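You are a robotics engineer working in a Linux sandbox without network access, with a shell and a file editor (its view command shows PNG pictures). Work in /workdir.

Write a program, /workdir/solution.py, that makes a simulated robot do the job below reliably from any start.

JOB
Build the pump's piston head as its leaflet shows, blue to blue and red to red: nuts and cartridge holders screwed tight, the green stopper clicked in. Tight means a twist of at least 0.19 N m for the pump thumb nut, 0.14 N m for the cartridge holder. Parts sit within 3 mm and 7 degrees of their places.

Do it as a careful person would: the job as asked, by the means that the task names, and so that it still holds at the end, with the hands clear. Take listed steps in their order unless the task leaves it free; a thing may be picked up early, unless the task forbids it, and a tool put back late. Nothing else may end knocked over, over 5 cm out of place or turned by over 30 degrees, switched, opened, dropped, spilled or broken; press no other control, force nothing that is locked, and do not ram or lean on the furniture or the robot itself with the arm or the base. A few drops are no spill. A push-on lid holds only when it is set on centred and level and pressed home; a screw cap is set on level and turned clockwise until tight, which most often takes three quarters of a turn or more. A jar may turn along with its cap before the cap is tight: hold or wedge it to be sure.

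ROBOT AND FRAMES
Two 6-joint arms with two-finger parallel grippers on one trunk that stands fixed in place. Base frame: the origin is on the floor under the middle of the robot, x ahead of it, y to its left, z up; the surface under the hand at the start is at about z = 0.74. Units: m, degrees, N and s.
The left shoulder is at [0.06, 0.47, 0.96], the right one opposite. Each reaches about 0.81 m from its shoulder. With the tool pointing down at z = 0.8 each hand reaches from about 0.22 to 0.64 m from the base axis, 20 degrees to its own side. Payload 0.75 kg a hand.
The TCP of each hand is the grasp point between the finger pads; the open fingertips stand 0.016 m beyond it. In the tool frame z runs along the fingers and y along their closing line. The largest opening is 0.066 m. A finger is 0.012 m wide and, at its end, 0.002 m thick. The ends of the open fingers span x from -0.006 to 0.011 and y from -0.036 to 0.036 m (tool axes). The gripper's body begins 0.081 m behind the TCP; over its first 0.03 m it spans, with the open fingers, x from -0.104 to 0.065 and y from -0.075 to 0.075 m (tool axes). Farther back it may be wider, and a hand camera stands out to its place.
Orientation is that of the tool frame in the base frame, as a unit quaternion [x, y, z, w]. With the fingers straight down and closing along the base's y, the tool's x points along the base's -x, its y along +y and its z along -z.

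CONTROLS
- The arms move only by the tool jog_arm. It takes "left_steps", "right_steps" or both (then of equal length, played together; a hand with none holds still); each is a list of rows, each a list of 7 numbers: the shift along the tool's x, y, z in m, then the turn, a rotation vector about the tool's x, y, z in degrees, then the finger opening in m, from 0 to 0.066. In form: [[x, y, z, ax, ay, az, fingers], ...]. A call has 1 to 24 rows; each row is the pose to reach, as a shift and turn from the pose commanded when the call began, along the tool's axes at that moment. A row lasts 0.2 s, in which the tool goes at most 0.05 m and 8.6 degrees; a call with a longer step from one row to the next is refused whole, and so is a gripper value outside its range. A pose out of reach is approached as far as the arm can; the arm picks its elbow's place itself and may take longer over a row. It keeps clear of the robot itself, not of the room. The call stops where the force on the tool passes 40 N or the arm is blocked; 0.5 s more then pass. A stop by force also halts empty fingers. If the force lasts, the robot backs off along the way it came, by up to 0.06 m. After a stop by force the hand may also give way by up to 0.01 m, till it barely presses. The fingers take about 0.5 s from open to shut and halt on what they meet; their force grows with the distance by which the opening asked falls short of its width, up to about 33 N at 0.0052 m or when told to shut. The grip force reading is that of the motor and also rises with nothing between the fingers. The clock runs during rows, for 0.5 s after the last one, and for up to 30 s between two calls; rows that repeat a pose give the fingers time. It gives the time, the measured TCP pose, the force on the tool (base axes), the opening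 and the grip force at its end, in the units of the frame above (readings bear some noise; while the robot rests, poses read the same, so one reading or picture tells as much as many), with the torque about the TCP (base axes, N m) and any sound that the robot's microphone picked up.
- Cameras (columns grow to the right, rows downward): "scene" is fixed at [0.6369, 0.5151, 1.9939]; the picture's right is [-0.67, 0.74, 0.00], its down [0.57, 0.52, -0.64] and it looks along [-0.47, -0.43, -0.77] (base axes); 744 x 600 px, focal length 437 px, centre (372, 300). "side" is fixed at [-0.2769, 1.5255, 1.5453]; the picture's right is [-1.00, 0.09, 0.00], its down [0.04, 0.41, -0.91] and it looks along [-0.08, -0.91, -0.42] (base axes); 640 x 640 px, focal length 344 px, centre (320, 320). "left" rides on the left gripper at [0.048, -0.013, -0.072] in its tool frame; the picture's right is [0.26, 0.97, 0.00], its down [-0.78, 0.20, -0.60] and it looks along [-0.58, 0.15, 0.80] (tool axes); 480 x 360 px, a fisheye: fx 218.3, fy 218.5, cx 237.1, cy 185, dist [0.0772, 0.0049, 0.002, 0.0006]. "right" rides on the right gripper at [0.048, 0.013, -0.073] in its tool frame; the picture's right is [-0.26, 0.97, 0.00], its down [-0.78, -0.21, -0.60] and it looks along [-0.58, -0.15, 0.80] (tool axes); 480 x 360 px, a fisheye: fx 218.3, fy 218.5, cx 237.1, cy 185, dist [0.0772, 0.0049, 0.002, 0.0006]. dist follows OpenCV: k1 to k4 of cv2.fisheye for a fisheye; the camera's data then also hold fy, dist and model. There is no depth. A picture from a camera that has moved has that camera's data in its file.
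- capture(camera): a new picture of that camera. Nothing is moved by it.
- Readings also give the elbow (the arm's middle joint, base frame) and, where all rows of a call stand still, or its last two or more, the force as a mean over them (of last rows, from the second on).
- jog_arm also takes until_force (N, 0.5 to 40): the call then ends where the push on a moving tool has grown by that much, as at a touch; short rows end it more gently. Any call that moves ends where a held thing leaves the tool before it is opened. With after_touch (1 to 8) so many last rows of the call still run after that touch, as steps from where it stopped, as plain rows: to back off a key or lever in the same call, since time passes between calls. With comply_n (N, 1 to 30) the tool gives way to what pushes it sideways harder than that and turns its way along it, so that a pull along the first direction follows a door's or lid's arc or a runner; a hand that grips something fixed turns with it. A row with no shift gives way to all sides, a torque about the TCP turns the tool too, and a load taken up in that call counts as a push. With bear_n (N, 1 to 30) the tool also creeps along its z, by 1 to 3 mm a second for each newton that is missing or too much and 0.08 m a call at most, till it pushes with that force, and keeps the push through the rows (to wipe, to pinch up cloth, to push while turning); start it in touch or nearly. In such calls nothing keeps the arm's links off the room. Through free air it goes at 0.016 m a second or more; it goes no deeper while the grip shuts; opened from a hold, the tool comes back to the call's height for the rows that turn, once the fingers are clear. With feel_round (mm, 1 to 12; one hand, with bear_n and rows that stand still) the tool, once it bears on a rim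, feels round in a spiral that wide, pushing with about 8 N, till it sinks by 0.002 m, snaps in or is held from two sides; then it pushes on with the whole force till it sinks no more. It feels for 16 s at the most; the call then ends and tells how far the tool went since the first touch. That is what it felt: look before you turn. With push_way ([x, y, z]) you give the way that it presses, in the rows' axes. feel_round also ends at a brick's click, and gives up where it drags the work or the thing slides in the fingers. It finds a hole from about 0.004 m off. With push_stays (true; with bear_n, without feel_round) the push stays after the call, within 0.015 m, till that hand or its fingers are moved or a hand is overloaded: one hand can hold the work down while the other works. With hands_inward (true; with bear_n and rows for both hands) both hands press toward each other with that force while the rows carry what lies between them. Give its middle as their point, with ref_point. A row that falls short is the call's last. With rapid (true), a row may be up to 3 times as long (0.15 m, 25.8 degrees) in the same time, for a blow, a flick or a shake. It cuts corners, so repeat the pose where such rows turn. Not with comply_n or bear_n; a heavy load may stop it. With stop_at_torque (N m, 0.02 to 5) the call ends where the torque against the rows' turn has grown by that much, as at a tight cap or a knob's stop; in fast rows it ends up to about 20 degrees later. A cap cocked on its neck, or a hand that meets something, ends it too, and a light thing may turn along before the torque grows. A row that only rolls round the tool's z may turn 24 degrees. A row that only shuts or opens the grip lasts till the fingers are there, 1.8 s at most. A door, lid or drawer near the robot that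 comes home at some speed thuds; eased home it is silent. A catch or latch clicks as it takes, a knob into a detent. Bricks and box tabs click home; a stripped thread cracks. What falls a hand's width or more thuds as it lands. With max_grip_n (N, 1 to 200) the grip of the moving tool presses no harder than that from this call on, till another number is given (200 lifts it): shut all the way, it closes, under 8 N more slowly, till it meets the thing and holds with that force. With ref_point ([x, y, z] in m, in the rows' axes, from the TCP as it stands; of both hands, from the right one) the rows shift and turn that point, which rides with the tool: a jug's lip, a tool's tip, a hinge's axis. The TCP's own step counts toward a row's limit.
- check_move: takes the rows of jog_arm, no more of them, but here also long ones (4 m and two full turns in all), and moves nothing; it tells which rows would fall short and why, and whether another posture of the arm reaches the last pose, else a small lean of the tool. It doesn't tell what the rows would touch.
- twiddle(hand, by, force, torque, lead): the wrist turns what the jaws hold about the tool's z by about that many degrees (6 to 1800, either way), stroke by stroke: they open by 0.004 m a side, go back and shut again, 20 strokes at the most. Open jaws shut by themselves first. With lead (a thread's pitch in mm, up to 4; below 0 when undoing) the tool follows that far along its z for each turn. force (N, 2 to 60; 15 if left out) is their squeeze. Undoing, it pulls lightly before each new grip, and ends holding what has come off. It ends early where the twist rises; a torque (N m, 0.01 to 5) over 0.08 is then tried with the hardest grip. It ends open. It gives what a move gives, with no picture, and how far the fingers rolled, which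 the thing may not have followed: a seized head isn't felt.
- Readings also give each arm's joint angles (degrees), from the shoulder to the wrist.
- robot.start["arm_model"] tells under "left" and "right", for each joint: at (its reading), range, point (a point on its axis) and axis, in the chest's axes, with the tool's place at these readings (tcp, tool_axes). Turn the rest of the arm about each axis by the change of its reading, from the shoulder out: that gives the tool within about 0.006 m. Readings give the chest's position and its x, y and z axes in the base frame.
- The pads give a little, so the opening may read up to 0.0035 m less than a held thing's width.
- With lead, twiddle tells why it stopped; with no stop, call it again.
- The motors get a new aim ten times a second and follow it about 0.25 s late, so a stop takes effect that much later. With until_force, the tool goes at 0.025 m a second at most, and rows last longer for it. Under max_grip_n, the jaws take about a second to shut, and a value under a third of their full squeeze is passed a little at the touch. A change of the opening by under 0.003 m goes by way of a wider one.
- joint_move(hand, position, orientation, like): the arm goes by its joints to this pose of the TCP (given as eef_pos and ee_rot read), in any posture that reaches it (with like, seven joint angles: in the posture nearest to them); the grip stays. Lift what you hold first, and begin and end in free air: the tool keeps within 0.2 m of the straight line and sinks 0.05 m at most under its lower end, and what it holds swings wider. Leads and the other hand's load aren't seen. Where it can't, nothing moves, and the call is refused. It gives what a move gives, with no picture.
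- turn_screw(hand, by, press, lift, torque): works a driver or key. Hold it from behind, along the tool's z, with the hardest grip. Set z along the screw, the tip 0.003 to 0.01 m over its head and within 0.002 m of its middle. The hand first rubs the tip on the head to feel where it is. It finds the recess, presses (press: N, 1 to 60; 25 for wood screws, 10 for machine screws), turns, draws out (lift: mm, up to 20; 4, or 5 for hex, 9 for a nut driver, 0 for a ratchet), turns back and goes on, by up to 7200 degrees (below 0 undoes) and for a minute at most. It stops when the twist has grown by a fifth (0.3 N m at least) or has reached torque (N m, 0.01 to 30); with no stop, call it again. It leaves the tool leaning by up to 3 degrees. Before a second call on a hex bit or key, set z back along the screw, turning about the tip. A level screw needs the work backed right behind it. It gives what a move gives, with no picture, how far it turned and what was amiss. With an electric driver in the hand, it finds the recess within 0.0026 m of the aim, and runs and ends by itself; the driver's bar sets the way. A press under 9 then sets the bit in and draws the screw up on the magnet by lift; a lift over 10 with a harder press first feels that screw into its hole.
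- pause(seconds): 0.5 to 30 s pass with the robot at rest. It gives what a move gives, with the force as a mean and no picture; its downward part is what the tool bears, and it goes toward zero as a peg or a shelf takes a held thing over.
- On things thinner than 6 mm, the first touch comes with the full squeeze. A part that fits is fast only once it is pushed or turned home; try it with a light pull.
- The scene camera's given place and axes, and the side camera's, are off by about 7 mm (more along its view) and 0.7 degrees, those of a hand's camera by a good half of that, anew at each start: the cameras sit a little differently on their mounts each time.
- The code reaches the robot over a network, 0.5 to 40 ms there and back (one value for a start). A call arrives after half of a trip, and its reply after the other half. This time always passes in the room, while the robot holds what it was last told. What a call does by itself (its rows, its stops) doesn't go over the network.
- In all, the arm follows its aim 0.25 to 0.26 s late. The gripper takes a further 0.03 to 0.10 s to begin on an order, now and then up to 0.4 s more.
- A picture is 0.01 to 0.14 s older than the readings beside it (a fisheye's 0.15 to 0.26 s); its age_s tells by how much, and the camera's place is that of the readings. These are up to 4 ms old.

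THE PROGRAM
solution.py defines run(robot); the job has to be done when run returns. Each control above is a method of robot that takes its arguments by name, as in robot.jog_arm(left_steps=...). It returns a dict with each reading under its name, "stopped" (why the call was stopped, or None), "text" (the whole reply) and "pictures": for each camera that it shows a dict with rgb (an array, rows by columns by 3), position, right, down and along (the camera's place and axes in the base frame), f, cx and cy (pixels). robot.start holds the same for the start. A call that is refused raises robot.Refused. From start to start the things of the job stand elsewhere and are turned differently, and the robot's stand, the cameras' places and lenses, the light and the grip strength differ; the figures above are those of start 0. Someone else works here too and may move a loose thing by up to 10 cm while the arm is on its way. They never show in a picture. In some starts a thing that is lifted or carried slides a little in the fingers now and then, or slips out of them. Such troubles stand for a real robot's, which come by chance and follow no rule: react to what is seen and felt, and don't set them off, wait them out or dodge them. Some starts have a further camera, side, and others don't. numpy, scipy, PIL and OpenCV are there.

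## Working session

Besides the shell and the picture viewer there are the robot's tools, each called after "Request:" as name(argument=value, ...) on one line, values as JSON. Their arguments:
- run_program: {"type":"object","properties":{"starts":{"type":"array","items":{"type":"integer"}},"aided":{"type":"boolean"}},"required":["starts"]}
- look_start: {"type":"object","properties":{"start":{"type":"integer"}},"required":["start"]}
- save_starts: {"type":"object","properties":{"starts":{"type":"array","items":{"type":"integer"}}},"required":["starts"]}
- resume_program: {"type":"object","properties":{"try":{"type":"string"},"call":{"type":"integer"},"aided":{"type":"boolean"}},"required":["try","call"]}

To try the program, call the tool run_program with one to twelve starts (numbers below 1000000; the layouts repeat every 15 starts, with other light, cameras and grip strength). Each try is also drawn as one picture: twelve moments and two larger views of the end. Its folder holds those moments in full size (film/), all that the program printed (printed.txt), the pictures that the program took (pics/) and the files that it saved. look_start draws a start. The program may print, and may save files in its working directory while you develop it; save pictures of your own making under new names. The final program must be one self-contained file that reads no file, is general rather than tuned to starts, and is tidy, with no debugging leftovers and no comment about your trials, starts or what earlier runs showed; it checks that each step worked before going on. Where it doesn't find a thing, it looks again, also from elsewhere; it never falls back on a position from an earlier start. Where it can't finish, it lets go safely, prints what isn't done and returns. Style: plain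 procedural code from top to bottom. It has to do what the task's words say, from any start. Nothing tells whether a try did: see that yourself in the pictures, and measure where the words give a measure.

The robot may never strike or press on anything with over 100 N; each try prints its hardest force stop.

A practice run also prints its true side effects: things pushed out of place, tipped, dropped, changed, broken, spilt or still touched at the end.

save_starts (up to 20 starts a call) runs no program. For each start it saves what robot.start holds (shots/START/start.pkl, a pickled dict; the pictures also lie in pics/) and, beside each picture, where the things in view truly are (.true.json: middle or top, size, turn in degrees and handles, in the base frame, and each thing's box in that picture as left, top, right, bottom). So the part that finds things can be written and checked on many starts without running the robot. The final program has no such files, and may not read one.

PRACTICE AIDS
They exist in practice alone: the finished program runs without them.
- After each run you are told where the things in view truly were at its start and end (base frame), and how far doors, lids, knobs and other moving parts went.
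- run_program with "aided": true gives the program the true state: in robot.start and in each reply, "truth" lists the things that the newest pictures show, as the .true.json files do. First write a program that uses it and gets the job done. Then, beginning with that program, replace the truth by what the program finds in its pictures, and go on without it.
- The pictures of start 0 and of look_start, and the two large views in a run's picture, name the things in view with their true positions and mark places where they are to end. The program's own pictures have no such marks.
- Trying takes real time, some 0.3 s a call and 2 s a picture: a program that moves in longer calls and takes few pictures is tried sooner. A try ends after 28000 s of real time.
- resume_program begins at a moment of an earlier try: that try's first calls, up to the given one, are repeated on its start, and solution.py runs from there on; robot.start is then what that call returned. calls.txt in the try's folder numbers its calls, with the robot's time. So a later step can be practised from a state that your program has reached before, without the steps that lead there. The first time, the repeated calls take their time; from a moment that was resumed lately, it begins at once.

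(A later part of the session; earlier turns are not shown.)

View /workdir/v/a.png

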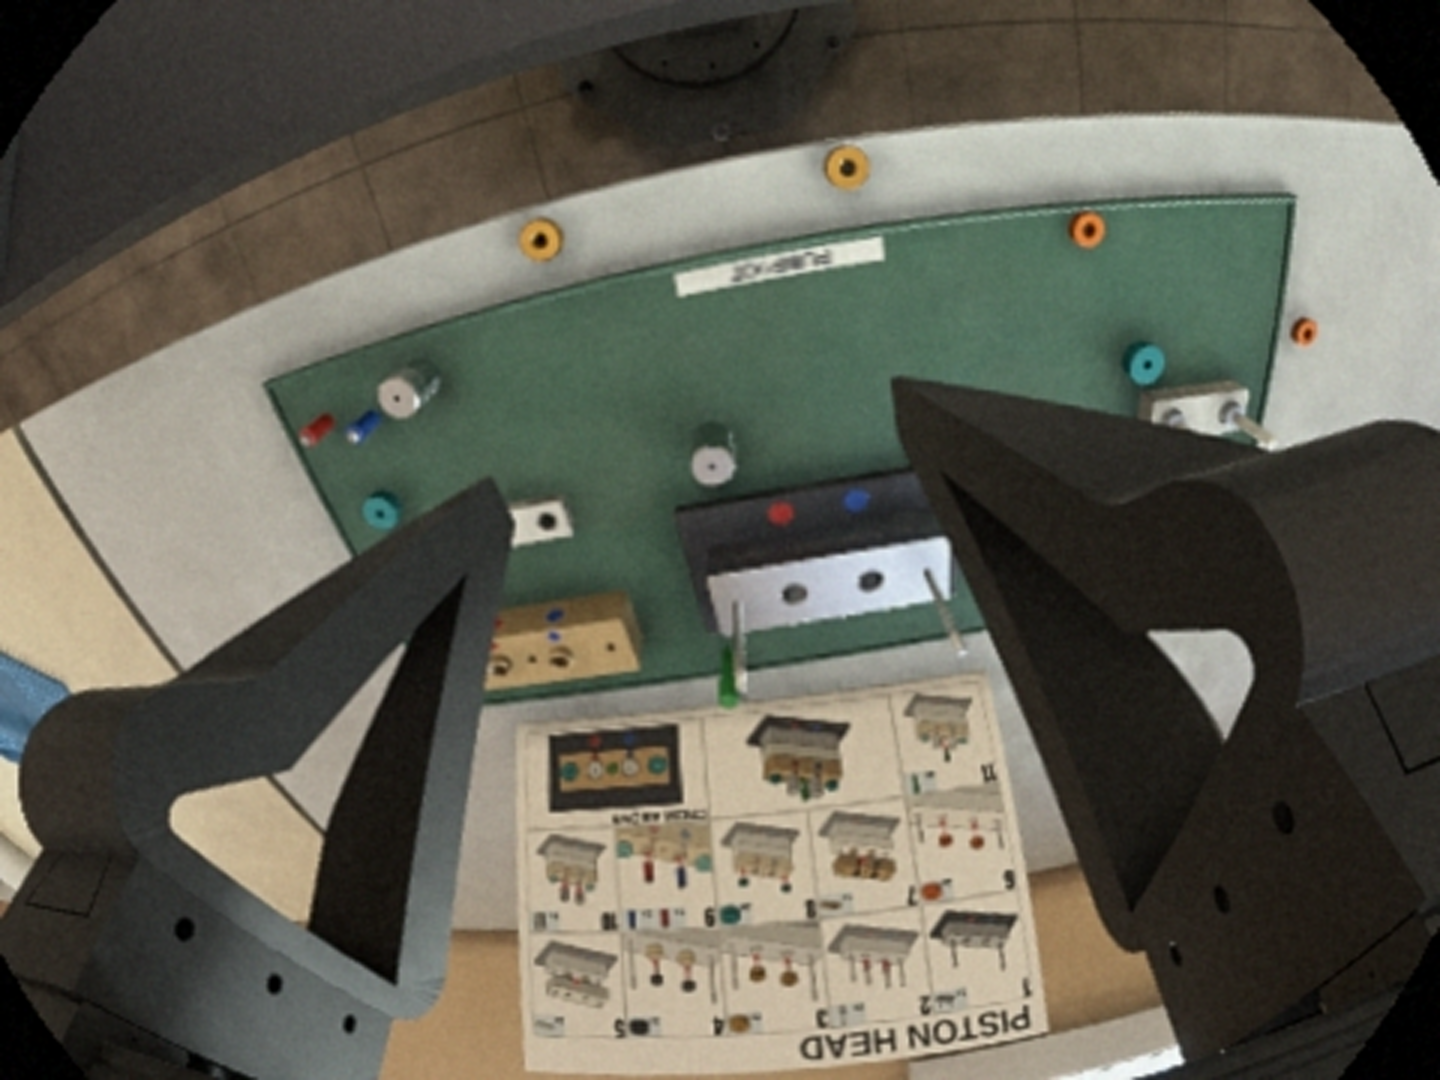

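View /workdir/v/b.png

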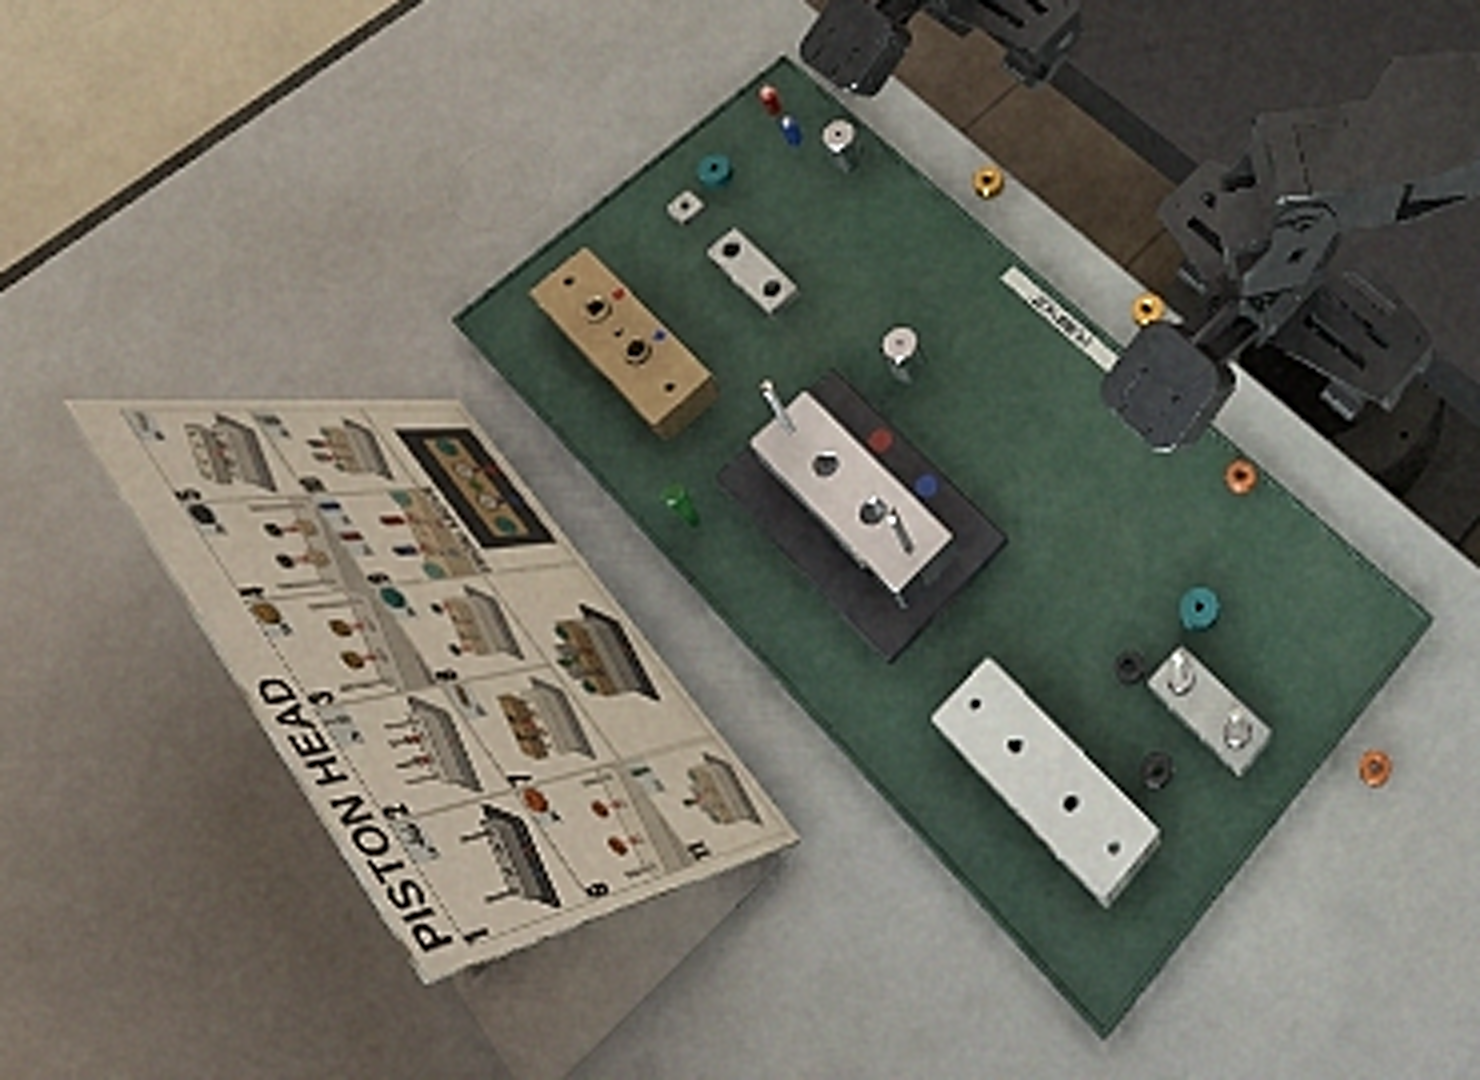

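```bash
cd /workdir; python3 -c "
import json,pickle
for s in range(15):
    t=json.load(open(f'shots/{s}/pics/000_scene.true.json'))
    d=pickle.load(open(f'shots/{s}/start.pkl','rb')); P=d['pictures']
    print('==',s,d['left_eef_pos'],d['right_eef_pos'],d['chest position'],d['chest axes'][0],d['arm_model']['left']['point'][1],P['scene']['position'],P['scene']['f'],P['scene']['rgb'].shape,'side' in P, P['left']['f'],P['left']['rgb'].shape,P['left'].get('model'))
    for th in sorted(t['things'],key=lambda x:x['name']):
        print(' ',th['name'].replace('pump ','').replace(' check cartridge','').replace('cartridge ',''),*[int(round(c*1000)) for c in th['centre']],('y%d'%th['yaw'] if th['size'][0]>.1 else ''),th['tilt'] or '',end=';')
    print()
import cv2,numpy as np
# top-down rectification of scene
ims=[]
for s in range(15):
    p=pickle.load(open(f'shots/{s}/start.pkl','rb'))['pictures']['scene']
    X,Y=np.meshgrid(np.arange(.8,.15,-.002),np.arange(.5,-.5,-.002),indexing='ij')
    Pw=np.stack([X,Y,0*X+.75],-1)-p['position']
    z=Pw@p['along']; u=p['cx']+p['f']*(Pw@p['right'])/z; v=p['cy']+p['f']*(Pw@p['down'])/z
    im=cv2.remap(p['rgb'][...,::-1].copy(),u.astype('f4'),v.astype('f4'),cv2.INTER_CUBIC)
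    cv2.putText(im,str(s),(5,20),0,.7,(0,0,255),2); ims.append(im)
cv2.imwrite('v/a.png',np.vstack([np.hstack(ims[i*3:i*3+3]) for i in range(5)]))
"
```

```text
== 0 [0.3323, 0.2549, 1.1023] [0.2874, -0.0372, 1.0518] [-0.0, -0.0001, 0.9601] [1.0, 0.0004, 0.0] [0.06, 0.47, 0.0] [0.6369 0.5151 1.9939] 437.3 (600, 744, 3) True 218.3 (360, 480, 3) fisheye
  holder 410 -60 765  ;  holder 325 -232 765  ;  guide bush 261 45 746  ;  guide bush 265 -129 746  ;  inlet 342 -278 762  ;  outlet 335 -313 762  ;  piston seal 394 378 744  ;  piston seal 311 186 750  ;  head 540 -225 767 y-90 ;  piston 440 300 780  ;  piston 440 250 780  ;  thumb nut 398 227 754  ;  thumb nut 405 -296 754  ;  wash housing 540 225 761 y-90 ;  wash seal 455 216 750  ;  wash seal 488 273 750  ;
== 1 [0.4316, 0.2524, 1.0073] [0.2747, -0.0929, 1.0759] [0.0002, 0.0002, 0.9601] [1.0, 0.0, 0.0] [0.06, 0.47, 0.0] [-1.0576 -1.6097  2.0152] 619.8 (600, 744, 3) True 218.3 (360, 480, 3) fisheye
  holder 273 -117 759  ;  holder 406 -237 765  ;  guide bush 358 211 752  ;  guide bush 590 -86 752  ;  inlet 462 -141 762  ;  outlet 322 54 762  ;  piston seal 359 139 750  ;  piston seal 368 81 750  ;  head 540 -225 767 y-90 ;  piston 440 300 780  ;  piston 440 250 780  ;  thumb nut 281 141 748  ;  purge stopper 395 -37 776  ;  wash housing 552 261 761 y81 ;  wash seal 487 312 750  ;  wash seal 478 199 750  ;
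== 2 [0.3726, 0.2684, 1.0937] [0.2899, -0.0043, 1.0374] [0.0001, 0.0, 0.96] [1.0, 0.0, 0.0] [0.06, 0.47, 0.0] [-1.5087 -1.2877  1.9976] 808.6 (600, 744, 3) True 218.3 (360, 480, 3) fisheye
  holder 409 -124 765  ;  holder 416 54 765  ;  guide bush 401 378 752  ;  guide bush 313 240 746  ;  inlet 499 -298 756  ;  outlet 474 -226 762  ;  piston seal 308 8 744  ;  piston seal 313 364 744  ;  head 582 -172 767 y-137 ;  piston 490 400 780  ;  piston 490 350 780  ;  thumb nut 403 314 754  ;  thumb nut 360 -8 754  ;  wash housing 577 336 761 y89 ;  wash seal 331 289 744  ;  wash seal 639 346 750  ;
== 3 [0.3873, 0.3155, 1.0727] [0.2829, -0.063, 1.0617] [-0.0, 0.0001, 0.9602] [1.0, 0.0004, 0.0] [0.06, 0.47, 0.0] [-1.0222 -1.4171  2.1828] 647.2 (600, 744, 3) True 218.3 (360, 480, 3) fisheye
  holder 444 -106 765  ;  holder 445 -377 759  ;  guide bush 425 178 752  ;  guide bush 381 -137 752  ;  inlet 397 -204 762  ;  outlet 447 97 762  ;  piston seal 430 276 750  ;  piston seal 412 119 750  ;  head 589 -144 767 y-105 ;  piston 490 350 780  ;  piston 490 300 780  ;  thumb nut 310 201 748  ;  thumb nut 617 205 754  ;  wash housing 528 474 755 y5 ;  wash seal 307 148 744  ;  wash seal 391 460 744  ;
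== 4 [0.3393, 0.1025, 1.0056] [0.3348, -0.1158, 1.0085] [-0.0001, -0.0001, 0.9599] [1.0, 0.0, 0.0] [0.06, 0.47, 0.0] [0.9238 0.5061 1.5661] 498.2 (600, 744, 3) True 218.3 (360, 480, 3) fisheye
  holder 262 72 759  ;  holder 342 -328 765  ;  guide bush 326 2 752  ;  guide bush 267 152 746  ;  inlet 358 48 762  ;  outlet 417 -19 762  ;  piston seal 430 137 750  ;  piston seal 399 382 744  ;  head 540 -225 767 y-90 ;  piston 440 300 780  ;  piston 440 250 780  ;  thumb nut 266 -24 748  ;  thumb nut 595 66 754  ;  wash housing 575 190 761 y85 ;  wash seal 388 331 750  ;  wash seal 317 88 750  ;
== 5 [0.3113, 0.1695, 1.0488] [0.345, -0.0761, 0.9721] [-0.0001, 0.0001, 0.96] [1.0, 0.0, 0.0] [0.06, 0.47, 0.0] [0.8532 0.8558 1.414 ] 485.0 (600, 744, 3) True 218.3 (360, 480, 3) fisheye
  holder 393 -53 765  ;  holder 390 -103 765  ;  guide bush 401 128 752  ;  guide bush 323 152 746  ;  inlet 444 11 762  ;  outlet 445 -94 762  ;  piston seal 370 325 750  ;  piston seal 532 260 750  ;  head 590 -225 767 y-90 ;  piston 490 300 780  ;  piston 490 250 780  ;  thumb nut 328 -24 748  ;  thumb nut 437 -294 754  ;  wash housing 590 225 761 y-90 ;  wash seal 426 329 750  ;  wash seal 454 84 750  ;
== 6 [0.3391, 0.101, 0.9719] [0.3604, -0.2701, 1.0115] [0.0001, -0.0, 0.96] [1.0, 0.0, 0.0] [0.06, 0.47, 0.0] [-0.8424 -1.2025  2.1033] 519.7 (600, 744, 3) True 218.3 (360, 480, 3) fisheye
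  holder 747 -365 759  ;  holder 492 -301 765  ;  guide bush 415 40 752  ;  guide bush 521 327 746  ;  inlet 357 -36 756  ;  outlet 444 -183 762  ;  piston seal 455 -15 750  ;  piston seal 512 -102 750  ;  head 631 -310 767 y-47 ;  piston 540 200 780  ;  piston 540 150 780  ;  thumb nut 429 -276 754  ;  thumb nut 413 -132 754  ;  wash housing 640 125 761 y-90 ;  wash seal 546 101 750  ;  wash seal 524 46 750  ;
== 7 [0.3203, 0.1509, 1.0678] [0.3817, -0.1697, 0.9733] [-0.0, -0.0, 0.96] [1.0, 0.0004, 0.0] [0.06, 0.47, 0.0] [0.8775 0.6621 1.4506] 525.1 (600, 744, 3) True 218.3 (360, 480, 3) fisheye
  holder 313 -20 765  ;  holder 366 -47 765  ;  guide bush 335 198 752  ;  guide bush 384 264 752  ;  inlet 384 -104 762  ;  outlet 281 -70 756  ;  piston seal 275 -125 744  ;  piston seal 326 299 750  ;  head 512 -189 767 y113 ;  piston 440 300 780  ;  piston 440 250 780  ;  thumb nut 284 -227 751  42;  thumb nut 285 126 750  20;  wash housing 555 198 761 y94 ;  wash seal 485 291 750  ;  wash seal 480 160 750  ;
== 8 [0.3777, 0.2382, 1.0259] [0.3379, -0.1062, 1.0311] [-0.0001, -0.0002, 0.9601] [1.0, 0.0004, 0.0] [0.06, 0.47, 0.0] [0.8963 0.7997 1.3935] 512.8 (600, 744, 3) True 218.3 (360, 480, 3) fisheye
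  holder 415 -108 765  ;  holder 280 -166 759  ;  guide bush 380 -32 752  ;  guide bush 470 -132 752  ;  inlet 470 -264 762  ;  outlet 491 -297 762  ;  piston seal 317 35 750  ;  piston seal 596 89 750  ;  head 540 -225 767 y-90 ;  piston 440 300 780  ;  piston 440 250 780  ;  thumb nut 327 -81 754  ;  thumb nut 318 -262 754  ;  wash housing 551 248 761 y-104 ;  wash seal 279 75 744  ;  wash seal 351 389 744  ;
== 9 [0.2617, 0.1249, 1.0994] [0.4169, -0.2194, 0.9938] [0.0002, 0.0001, 0.9601] [1.0, 0.0, 0.0] [0.06, 0.47, 0.0] [-1.5808 -1.0582  2.3232] 610.2 (600, 744, 3) True 218.3 (360, 480, 3) fisheye
  holder 376 -94 765  ;  holder 404 -215 765  ;  guide bush 324 -42 752  ;  guide bush 418 -171 752  ;  inlet 264 -103 756  ;  outlet 463 -170 762  ;  piston seal 349 164 750  ;  piston seal 425 -27 750  ;  head 540 -275 767 y-90 ;  piston 440 250 780  ;  piston 440 200 780  ;  thumb nut 327 -257 754  ;  thumb nut 375 -372 754  ;  wash housing 521 101 761 y-1 ;  wash seal 505 221 750  ;  wash seal 310 275 750  ;
== 10 [0.4005, 0.2017, 0.9986] [0.3405, -0.0953, 1.0133] [0.0, -0.0, 0.9601] [1.0, 0.0004, 0.0] [0.06, 0.47, 0.0] [-0.5067 -0.9546  2.3049] 461.9 (600, 744, 3) True 218.3 (360, 480, 3) fisheye
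  holder 382 -111 765  ;  holder 464 -269 765  ;  guide bush 365 -1 752  ;  guide bush 313 -174 746  ;  inlet 358 -242 762  ;  outlet 717 -262 756  ;  piston seal 632 397 744  ;  piston seal 412 385 744  ;  head 590 -225 767 y-90 ;  piston 490 300 780  ;  piston 490 250 780  ;  thumb nut 408 199 754  ;  thumb nut 365 297 754  ;  wash housing 590 225 761 y-90 ;  wash seal 397 249 750  ;  wash seal 520 176 750  ;
== 11 [0.3706, 0.3953, 1.0623] [0.3538, 0.0135, 0.9726] [0.0002, 0.0001, 0.9601] [1.0, 0.0004, 0.0] [0.06, 0.47, 0.0] [0.8494 0.9143 1.372 ] 512.1 (600, 744, 3) True 218.3 (360, 480, 3) fisheye
  holder 511 -121 765  ;  holder 269 137 759  ;  guide bush 338 84 752  ;  guide bush 383 429 752  ;  inlet 348 -33 762  ;  outlet 342 -115 762  ;  piston seal 276 227 744  ;  piston seal 413 206 750  ;  head 578 -114 767 y94 ;  piston 440 400 780  ;  piston 440 350 780  ;  thumb nut 395 -213 754  ;  thumb nut 322 175 754  ;  wash housing 540 325 761 y-90 ;  wash seal 404 292 750  ;  wash seal 353 522 744  ;
== 12 [0.3276, 0.1346, 1.0537] [0.3205, -0.1508, 1.0154] [-0.0001, 0.0, 0.96] [1.0, 0.0004, 0.0] [0.06, 0.47, 0.0] [0.8812 0.6693 1.5285] 527.8 (600, 744, 3) True 218.3 (360, 480, 3) fisheye
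  holder 335 -110 765  ;  holder 359 -327 765  ;  guide bush 267 168 746  ;  guide bush 261 283 746  ;  inlet 271 -148 756  ;  outlet 470 -288 762  ;  piston seal 428 125 750  ;  piston seal 314 232 750  ;  head 540 -225 767 y-90 ;  piston 440 300 780  ;  piston 440 250 780  ;  thumb nut 317 -11 754  ;  thumb nut 329 173 754  ;  wash housing 524 194 761 y75 ;  wash seal 596 155 750  ;  wash seal 263 40 744  ;
== 13 [0.375, 0.1853, 1.0058] [0.33, -0.1265, 1.0011] [-0.0, -0.0001, 0.96] [1.0, 0.0, 0.0] [0.06, 0.47, 0.0] [-0.8536 -1.2127  2.0189] 491.9 (600, 744, 3) True 218.3 (360, 480, 3) fisheye
  holder 378 -308 765  ;  holder 370 -242 765  ;  guide bush 387 21 752  ;  guide bush 449 104 752  ;  inlet 418 -285 762  ;  outlet 430 -325 762  ;  piston seal 563 282 750  ;  piston seal 361 100 750  ;  head 590 -275 767 y-90 ;  piston 490 250 780  ;  piston 490 200 780  ;  thumb nut 325 -194 748  ;  thumb nut 647 -201 754  ;  wash housing 590 175 761 y-90 ;  wash seal 375 252 750  ;  wash seal 521 359 744  ;
== 14 [0.3501, 0.2297, 1.0849] [0.282, -0.0685, 1.0596] [-0.0002, -0.0, 0.96] [1.0, 0.0, 0.0] [0.06, 0.47, 0.0] [0.8176 0.9754 1.4774] 492.0 (600, 744, 3) True 218.3 (360, 480, 3) fisheye
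  holder 441 -262 765  ;  holder 330 -80 759  ;  guide bush 412 447 746  ;  guide bush 362 223 752  ;  inlet 388 -91 762  ;  outlet 606 -282 762  ;  piston seal 454 47 750  ;  piston seal 466 -70 750  ;  head 580 -146 767 y52 ;  piston 490 350 780  ;  piston 490 300 780  ;  thumb nut 401 178 754  ;  thumb nut 333 -28 750  17;  wash housing 590 275 761 y-90 ;  wash seal 442 275 750  ;  wash seal 642 237 750  ;
```

View /workdir/v/a.png

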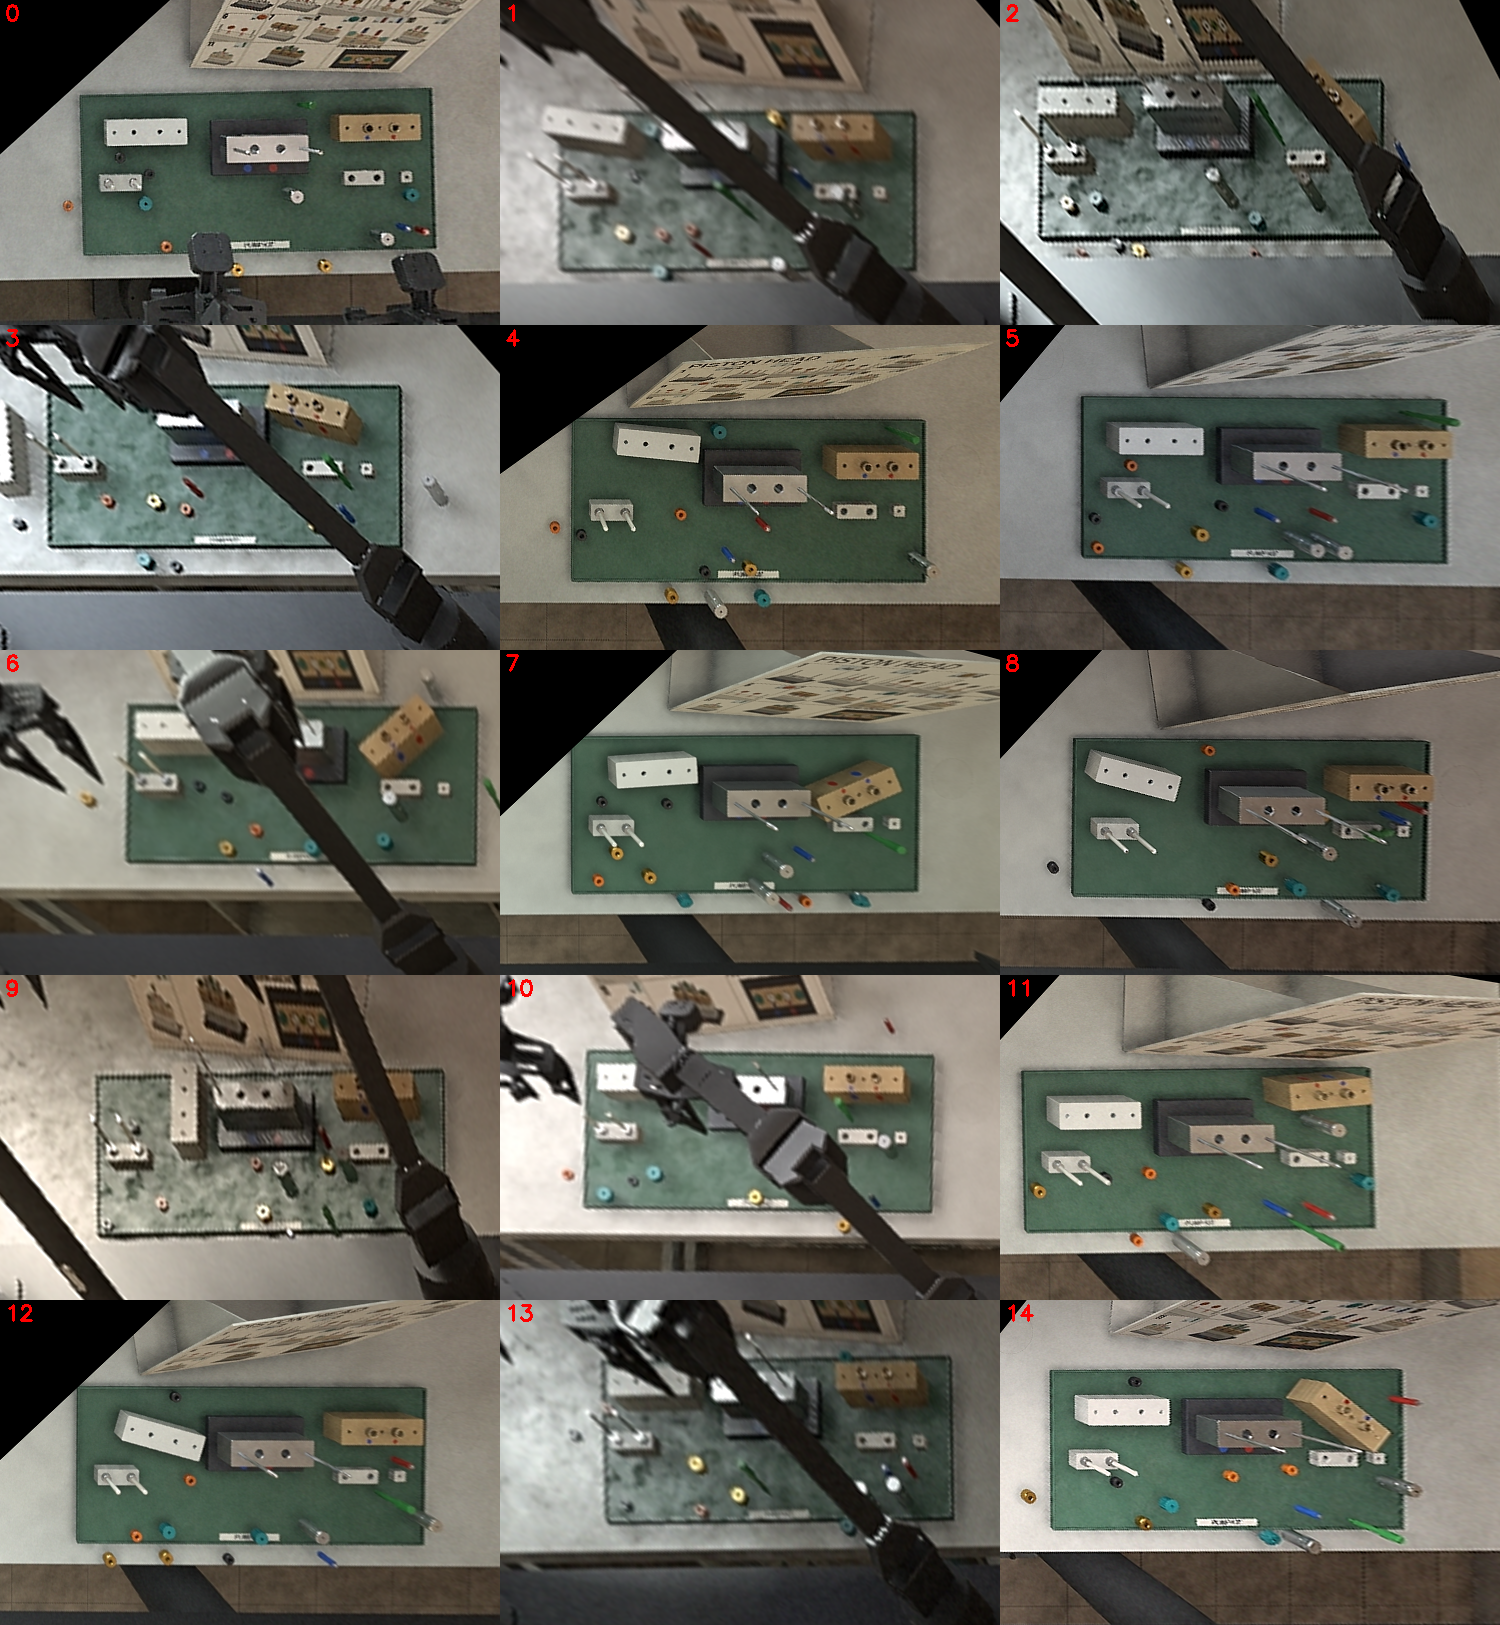

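```bash
cd /workdir; cat > solution.py <<'EOF'
import numpy as np, pickle, time
from scipy.spatial.transform import Rotation as Rot
def tool(az, lean, roll=0):
    R0=np.diag([-1.,1,-1])
    return Rot.from_euler('z',az,degrees=True).as_matrix()@Rot.from_euler('y',-lean,degrees=True).as_matrix()@R0@Rot.from_euler('z',roll,degrees=True).as_matrix()
def run(robot):
    log=[]
    def call(name,**k):
        t=time.time()
        try:
            r=getattr(robot,name)(**k)
        except robot.Refused as e:
            print('REFUSED',name,e); return None
        log.append((name,k,r)); print('##',name,round(time.time()-t,2),list(r.get('pictures',{})))
        return r
    def jm(h,p,R):
        r=call('joint_move',hand=h,position=list(map(float,p)),orientation=Rot.from_matrix(R).as_quat().tolist())
        if r: print(h,p,r[h+'_eef_pos'],np.round(Rot.from_matrix(R.T@Rot.from_quat(r[h+'_ee_rot']).as_matrix()).as_rotvec(degrees=True),2),r[h+'_joint angles'],r[h+'_contact_force'],r['time_s'])
        return r
    def cap(c): return call('capture',camera=c)
    print([a for a in dir(robot) if not a.startswith('_')])
    r=call('jog_arm',left_steps=[[0,0.04,0,0,0,0,.066],[0,0.08,0,0,0,0,.066]]); print(r['text']); print(r.keys())
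    r=call('check_move',left_steps=[[-.4,-.3,0.2,0,0,0,.066]]); print(r)
    r=cap('left'); print(r['text'], r.keys())
    r=jm('right',[.58,-.07,1.02],tool(20,35)); print(r and r['text']); cap('right')
    jm('right',[.64,-.08,.98],tool(25,45)); cap('right')
    jm('right',[.62,-.02,.99],tool(35,45)); cap('right')
    jm('right',[.40,-.15,1.0],tool(40,35)); cap('right')
    jm('left',[.58,.07,1.02],tool(-20,35)); cap('left')
    jm('left',[.64,.08,.98],tool(-25,45)); cap('left')
    jm('left',[.40,.15,1.0],tool(-40,35)); cap('left')
    jm('left',[.44,.06,.93],tool(-40,20)); cap('left')
    jm('right',[.44,-.06,.93],tool(40,20)); cap('right'); cap('left'); cap('scene')
    jm('right',[.36,-.12,.95],tool(90,45)); 
    jm('left',[.40,.04,.90],tool(0,30)); cap('right')
    jm('left',[.40,.25,.87],tool(0,15)); cap('left')
    jm('right',[.48,-.22,.86],tool(0,10)); cap('right')
    jm('right',[.56,-.17,.87],tool(50,20)); cap('right')
    jm('right',[.32,-.27,.86],tool(0,20)); 
    jm('right',[.29,-.27,.81],tool(0,30)); cap('right')
    pickle.dump(log,open('log.pkl','wb'))
EOF
```

```text
(no output)
```

Request:
run_program(starts=[0], aided=true)

```text
start 0: the program ran to its end; ended at 27 s after 35 calls; force stops 0; side effects: none; picture: runs/002_start0/film.png
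truly, at the start (base frame, m): pump piston middle [0.44, 0.3, 0.78], turned -90.0 degrees; guide bush middle [0.261, 0.045, 0.746], turned -16.0 degrees; wash seal middle [0.455, 0.216, 0.75], turned 18.0 degrees; piston seal middle [0.394, 0.378, 0.744], turned -123.0 degrees; pump piston middle [0.44, 0.25, 0.78], turned -90.0 degrees; guide bush middle [0.265, -0.129, 0.746], turned -71.0 degrees; wash seal middle [0.488, 0.273, 0.75], turned -80.0 degrees; piston seal middle [0.311, 0.186, 0.75], turned 64.0 degrees; wash housing middle [0.54, 0.225, 0.761], turned -90.0 degrees; pump head middle [0.54, -0.225, 0.767], turned -90.0 degrees; inlet check cartridge middle [0.342, -0.278, 0.762], turned -88.0 degrees; outlet check cartridge middle [0.335, -0.313, 0.762], turned 106.0 degrees; pump thumb nut middle [0.398, 0.227, 0.754], turned -95.0 degrees; cartridge holder middle [0.41, -0.06, 0.765], turned 156.0 degrees; pump thumb nut middle [0.405, -0.296, 0.754], turned 26.0 degrees; cartridge holder middle [0.325, -0.232, 0.765], turned -51.0 degrees
truly, at the end (base frame, m): pump piston middle [0.44, 0.3, 0.78], turned -90.0 degrees; guide bush middle [0.261, 0.045, 0.746], turned -16.0 degrees; wash seal middle [0.455, 0.216, 0.75], turned 18.0 degrees; piston seal middle [0.394, 0.378, 0.744], turned -123.0 degrees; pump piston middle [0.44, 0.25, 0.78], turned -90.0 degrees; guide bush middle [0.265, -0.129, 0.746], turned -71.0 degrees; wash seal middle [0.488, 0.273, 0.75], turned -80.0 degrees; piston seal middle [0.311, 0.186, 0.75], turned 64.0 degrees; wash housing middle [0.54, 0.225, 0.761], turned -90.0 degrees; pump head middle [0.54, -0.225, 0.767], turned -90.0 degrees; inlet check cartridge middle [0.342, -0.278, 0.762], turned -88.0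 degrees; outlet check cartridge middle [0.335, -0.313, 0.762], turned 106.0 degrees; pump thumb nut middle [0.398, 0.227, 0.754], turned -95.0 degrees; cartridge holder middle [0.41, -0.06, 0.765], turned 156.0 degrees; pump thumb nut middle [0.405, -0.296, 0.754], turned 26.0 degrees; cartridge holder middle [0.325, -0.232, 0.765], turned -51.0 degrees
] [0.6203, -0.0219, 0.9785] [0.5  1.43 0.07] [39.7, 57.4, 0.0, 22.8, -4.3, 56.5, 5.8] [-13.5, -11.2, -1.7] 4.7
## capture 1.74 ['right']
## joint_move 1.95 []
right [0.4, -0.15, 1.0] [0.4006, -0.1499, 0.9828] [0.43 2.27 0.01] [44.4, 3.7, 0.0, 106.7, -4.7, 37.2, 7.5] [7.0, 5.6, 0.9] 7.0
## capture 3.03 ['right']
## joint_move 1.59 []
left [0.58, 0.07, 1.02] [0.5782, 0.0732, 1.009] [-0.32  1.64  0.07] [41.0, 44.3, 0.0, 37.5, -12.7, 67.2, 22.8] [-15.3, 13.5, -4.5] 8.9
## capture 1.79 ['left']
## joint_move 1.0 []
left [0.64, 0.08, 0.98] [0.6387, 0.0795, 0.9744] [-0.13  0.89  0.1 ] [36.3, 47.4, 0.0, 42.8, -10.9, 46.8, 15.5] [3.0, -3.6, 3.9] 10.1
## capture 1.56 ['left']
## joint_move 1.87 []
left [0.4, 0.15, 1.0] [0.4021, 0.1501, 0.9827] [-0.29  2.33 -0.05] [44.2, 3.9, 0.0, 106.5, -4.4, 37.2, 7.0] [7.4, -7.6, 0.3] 12.1
## capture 2.67 ['left']
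## joint_move 1.23 []
left [0.44, 0.06, 0.93] [0.4385, 0.0648, 0.9226] [-0.25  0.85 -0.11] [48.0, 29.7, 0.0, 75.7, -3.4, 55.6, 9.5] [-8.6, 10.7, -1.2] 13.4
## capture 1.52 ['left']
## joint_move 1.24 []
right [0.44, -0.06, 0.93] [0.4379, -0.0639, 0.9228] [ 0.25  0.74 -0.15] [48.1, 29.8, 0.0, 75.6, -3.5, 55.8, 9.6] [-7.0, -9.2, -1.5] 14.8
## capture 1.66 ['right']
## capture 1.33 ['left']
## capture 1.36 ['scene']
## joint_move 1.64 []
right [0.36, -0.12, 0.95] [0.3582, -0.1199, 0.9333] [-1.52  1.52  0.98] [35.0, 11.7, 0.0, 111.4, 55.1, 44.9, -91.3] [7.9, 5.6, -2.0] 16.9
## joint_move 1.33 []
left [0.4, 0.04, 0.9] [0.4007, 0.0396, 0.8979] [-0.11  0.45  0.03] [60.6, 33.1, 0.0, 77.7, -30.5, 57.7, 74.5] [2.1, -1.8, 3.3] 18.4
## capture 1.7 ['right']
## joint_move 1.2 []
left [0.4, 0.25, 0.87] [0.397, 0.2508, 0.8555] [-1.43  1.67  0.54] [37.6, 14.4, 0.0, 114.0, -13.6, 42.7, 46.4] [7.7, -6.3, -2.8] 19.9
## capture 1.95 ['left']
## joint_move 1.93 []
right [0.48, -0.22, 0.86] [0.4757, -0.2215, 0.8542] [ 0.2   0.82 -0.36] [33.0, 28.3, 0.0, 90.4, -6.4, 53.9, 36.1] [-8.0, -5.0, 0.5] 22.3
## capture 1.6 ['right']
## joint_move 1.29 []
right [0.56, -0.17, 0.87] [0.5554, -0.172, 0.8621] [-0.27  1.22 -0.07] [28.6, 39.4, 0.0, 70.7, 8.8, 52.8, -25.8] [-9.7, -5.0, 0.8] 23.8
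## capture 1.63 ['right']
## joint_move 1.62 []
right [0.32, -0.27, 0.86] [0.3187, -0.2724, 0.8505] [ 1.24  1.24 -0.22] [46.0, 2.7, 0.0, 133.7, -25.9, 34.1, 66.4] [5.3, 5.8, -2.7] 25.8
## joint_move 2.12 []
right [0.29, -0.27, 0.81] [0.2913, -0.2702, 0.811] [ 0.45 -0.13  0.35] [56.9, 7.8, 0.0, 144.3, -68.3, 27.0, 119.3] [-0.1, 0.9, 3.6] 27.3
## capture 2.51 ['right']
```

```bash
cd /workdir; ls -R runs/002_start0 | head -80; head -120 runs/002_start0/printed.txt | cut -c1-600; head runs/002_start0/calls.txt; df -h .
```

```text
runs/002_start0:
calls.txt
film
film.png
log.pkl
pics
printed.txt
solution.py

runs/002_start0/film:
00_0s.png
01_7s.png
02_7s.png
03_12s.png
04_12s.png
05_15s.png
06_15s.png
07_20s.png
08_20s.png
09_26s.png
10_26s.png
11_27s.png

runs/002_start0/pics:
000_left.json
000_left.png
000_right.json
000_right.png
000_scene.json
000_scene.png
000_side.json
000_side.png
003_left.json
003_left.png
005_right.json
005_right.png
007_right.json
007_right.png
009_right.json
009_right.png
012_right.json
012_right.png
014_left.json
014_left.png
016_left.json
016_left.png
019_left.json
019_left.png
021_left.json
021_left.png
023_right.json
023_right.png
024_left.json
024_left.png
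025_scene.json
025_scene.png
028_right.json
028_right.png
031_left.json
031_left.png
033_right.json
033_right.png
035_right.json
035_right.png
039_right.json
039_right.png
['Refused', 'start']
## jog_arm 0.87 []
time_s: 0.9
left_eef_pos: [0.337, 0.3322, 1.0976]
left_ee_rot: [0.0, 1.0, 0.005, -0.011]
left_contact_force: [7.7, -5.0, 5.5]
left_ft_torque: [0.09, 0.15, 0.02]
left_grip_width: 0.066
left_grasp_force: 0.1
left_joint angles: [26.4, -8.2, 0.0, 92.2, 0.1, 97.5, 26.3]
left_elbow: [0.0741, 0.4631, 1.265]
right_eef_pos: [0.2874, -0.0372, 1.0517]
right_ee_rot: [-0.001, 1.0, -0.006, -0.003]
right_contact_force: [4.0, 6.4, 3.6]
right_ft_torque: [-0.16, 0.15, -0.01]
right_grip_width: 0.066
right_grasp_force: 0.0
right_joint angles: [62.3, 28.9, 0.0, 50.1, 0.0, 101.8, 62.1]
right_elbow: [0.1519, -0.295, 1.194]
left joints allow a turn about the tool's z of: [200.0, -140.0]
chest position: [-0.0, -0.0001, 0.9601]
chest axes: [[1.0, 0.0, 0.0], [0.0, 1.0, 0.0], [0.0, 0.0, 1.0]]
dict_keys(['stopped', 'text', 'time_s', 'left_eef_pos', 'left_ee_rot', 'left_contact_force', 'left_ft_torque', 'left_grip_width', 'left_grasp_force', 'left_joint angles', 'left_elbow', 'right_eef_pos', 'right_ee_rot', 'right_contact_force', 'right_ft_torque', 'right_grip_width', 'right_grasp_force', 'right_joint angles', 'right_elbow', "left joints allow a turn about the tool's z of", 'chest position', 'chest axes', 'truth', 'pictures'])
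## check_move 0.24 []
{'stopped': None, 'text': 'left hand would fall short: row 1 (row 1: the arm is stretched; short by 0.269 m and 0.0 degrees; no clear posture reaches the last pose from here)', 'left hand would fall short': 'row 1 (row 1: the arm is stretched; short by 0.269 m and 0.0 degrees; no clear posture reaches the last pose from here)', 'truth': [{'name': 'pump piston', 'centre': [0.44, 0.3, 0.78], 'size': [0.016, 0.016, 0.068], 'yaw': -90.0, 'tilt': 0, 'foot_top_z': [0.746, 0.814]}, {'name': 'guide bush', 'centre': [0.261, 0.045, 0.746], 'size': [0.024, 0.024, 0.012], 'yaw': -16.0, 'tilt': 0, 'foot_to
## capture 1.8 ['left']
taken dict_keys(['stopped', 'text', 'taken', 'truth', 'pictures'])
## joint_move 1.26 []
right [0.58, -0.07, 1.02] [0.5766, -0.0704, 1.0094] [0.36 1.67 0.06] [41.3, 44.9, 0.0, 36.3, -12.9, 68.0, 23.0] [-12.8, -10.8, -3.5] 2.4
time_s: 2.4
left_eef_pos: [0.337, 0.3337, 1.0971]
left_ee_rot: [-0.001, 1.0, 0.005, -0.011]
left_contact_force: [7.1, -4.7, 4.6]
left_ft_torque: [0.12, 0.17, 0.0]
left_grip_width: 0.066
left_grasp_force: 0.0
left_joint angles: [26.2, -8.3, 0.0, 92.4, 0.1, 97.4, 26.2]
left_elbow: [0.0741, 0.4631, 1.265]
right_eef_pos: [0.5766, -0.0704, 1.0094]
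right_ee_rot: [-0.165, 0.944, 0.047, 0.283]
right_contact_force: [-12.8, -10.8, -3.5]
right_ft_torque: [-0.09, 0.23, -0.06]
right_grip_width: 0.066
right_grasp_force: 0.0
right_joint angles: [41.3, 44.9, 0.0, 36.3, -12.9, 68.0, 23.0]
right_elbow: [0.251, -0.3019, 1.13]
chest position: [-0.0, -0.0001, 0.9601]
chest axes: [[1.0, 0.0, 0.0], [0.0, 1.0, 0.0], [0.0, 0.0, 1.0]]
## capture 1.87 ['right']
## joint_move 0.96 []
right [0.64, -0.08, 0.98] [0.6387, -0.0798, 0.9745] [0.21 0.87 0.11] [36.3, 47.3, 0.0, 43.2, -11.1, 46.5, 15.9] [1.8, 1.8, 3.5] 3.5
## capture 1.55 ['right']
## joint_move 0.98 []
right [0.62, -0.02, 0.99] [0.6203, -0.0219, 0.9785] [0.5  1.43 0.07] [39.7, 57.4, 0.0, 22.8, -4.3, 56.5, 5.8] [-13.5, -11.2, -1.7] 4.7
## capture 1.74 ['right']
## joint_move 1.95 []
right [0.4, -0.15, 1.0] [0.4006, -0.1499, 0.9828] [0.43 2.27 0.01] [44.4, 3.7, 0.0, 106.7, -4.7, 37.2, 7.5] [7.0, 5.6, 0.9] 7.0
## capture 3.03 ['right']
## joint_move 1.59 []
left [0.58, 0.07, 1.02] [0.5782, 0.0732, 1.009] [-0.32  1.64  0.07] [41.0, 44.3, 0.0, 37.5, -12.7, 67.2, 22.8] [-15.3, 13.5, -4.5] 8.9
## capture 1.79 ['left']
## joint_move 1.0 []
left [0.64, 0.08, 0.98] [0.6387, 0.0795, 0.9744] [-0.13  0.89  0.1 ] [36.3, 47.4, 0.0, 42.8, -10.9, 46.8, 15.5] [3.0, -3.6, 3.9] 10.1
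## capture 1.56 ['left']
## joint_move 1.87 []
left [0.4, 0.15, 1.0] [0.4021, 0.1501, 0.9827] [-0.29  2.33 -0.05] [44.2, 3.9, 0.0, 106.5, -4.4, 37.2, 7.0] [7.4, -7.6, 0.3] 12.1
## capture 2.67 ['left']
## joint_move 1.23 []
left [0.44, 0.06, 0.93] [0.4385, 0.0648, 0.9226] [-0.25  0.85 -0.11] [48.0, 29.7, 0.0, 75.7, -3.4, 55.6, 9.5] [-8.6, 10.7, -1.2] 13.4
## capture 1.52 ['left']
## joint_move 1.24 []
right [0.44, -0.06, 0.93] [0.4379, -0.0639, 0.9228] [ 0.25  0.74 -0.15] [48.1, 29.8, 0.0, 75.6, -3.5, 55.8, 9.6] [-7.0, -9.2, -1.5] 14.8
## capture 1.66 ['right']
## capture 1.33 ['left']
## capture 1.36 ['scene']
## joint_move 1.64 []
right [0.36, -0.12, 0.95] [0.3582, -0.1199, 0.9333] [-1.52  1.52  0.98] [35.0, 11.7, 0.0, 111.4, 55.1, 44.9, -91.3] [7.9, 5.6, -2.0] 16.9
## joint_move 1.33 []
left [0.4, 0.04, 0.9] [0.4007, 0.0396, 0.8979] [-0.11  0.45  0.03] [60.6, 33.1, 0.0, 77.7, -30.5, 57.7, 74.5] [2.1, -1.8, 3.3] 18.4
## capture 1.7 ['right']
## joint_move 1.2 []
left [0.4, 0.25, 0.87] [0.397, 0.2508, 0.8555] [-1.43  1.67  0.54] [37.6, 14.4, 0.0, 114.0, -13.6, 42.7, 46.4] [7.7, -6.3, -2.8] 19.9
## capture 1.95 ['left']
## joint_move 1.93 []
right [0.48, -0.22, 0.86] [0.4757, -0.2215, 0.8542] [ 0.2   0.82 -0.36] [33.0, 28.3, 0.0, 90.4, -6.4, 53.9, 36.1] [-8.0, -5.0, 0.5] 22.3
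## capture 1.6 ['right']
## joint_move 1.29 []
right [0.56, -0.17, 0.87] [0.5554, -0.172, 0.8621] [-0.27  1.22 -0.07] [28.6, 39.4, 0.0, 70.7, 8.8, 52.8, -25.8] [-9.7, -5.0, 0.8] 23.8
## capture 1.63 ['right']
## joint_move 1.62 []
right [0.32, -0.27, 0.86] [0.3187, -0.2724, 0.8505] [ 1.24  1.24 -0.22] [46.0, 2.7, 0.0, 133.7, -25.9, 34.1, 66.4] [5.3, 5.8, -2.7] 25.8
## joint_move 2.12 []
right [0.29, -0.27, 0.81] [0.2913, -0.2702, 0.811] [ 0.45 -0.13  0.35] [56.9, 7.8, 0.0, 144.3, -68.3, 27.0, 119.3] [-0.1, 0.9, 3.6] 27.3
## capture 2.51 ['right']
1 0.9 s jog_arm
2 1.0 s check_move
3 1.0 s capture
4 2.4 s joint_move
5 2.4 s capture
6 3.5 s joint_move
7 3.6 s capture
8 4.7 s joint_move
9 4.7 s capture
10 7.0 s joint_move
Filesystem      Size  Used Avail Use% Mounted on
/dev/vda        252G  1.5G   80G   2% /
```

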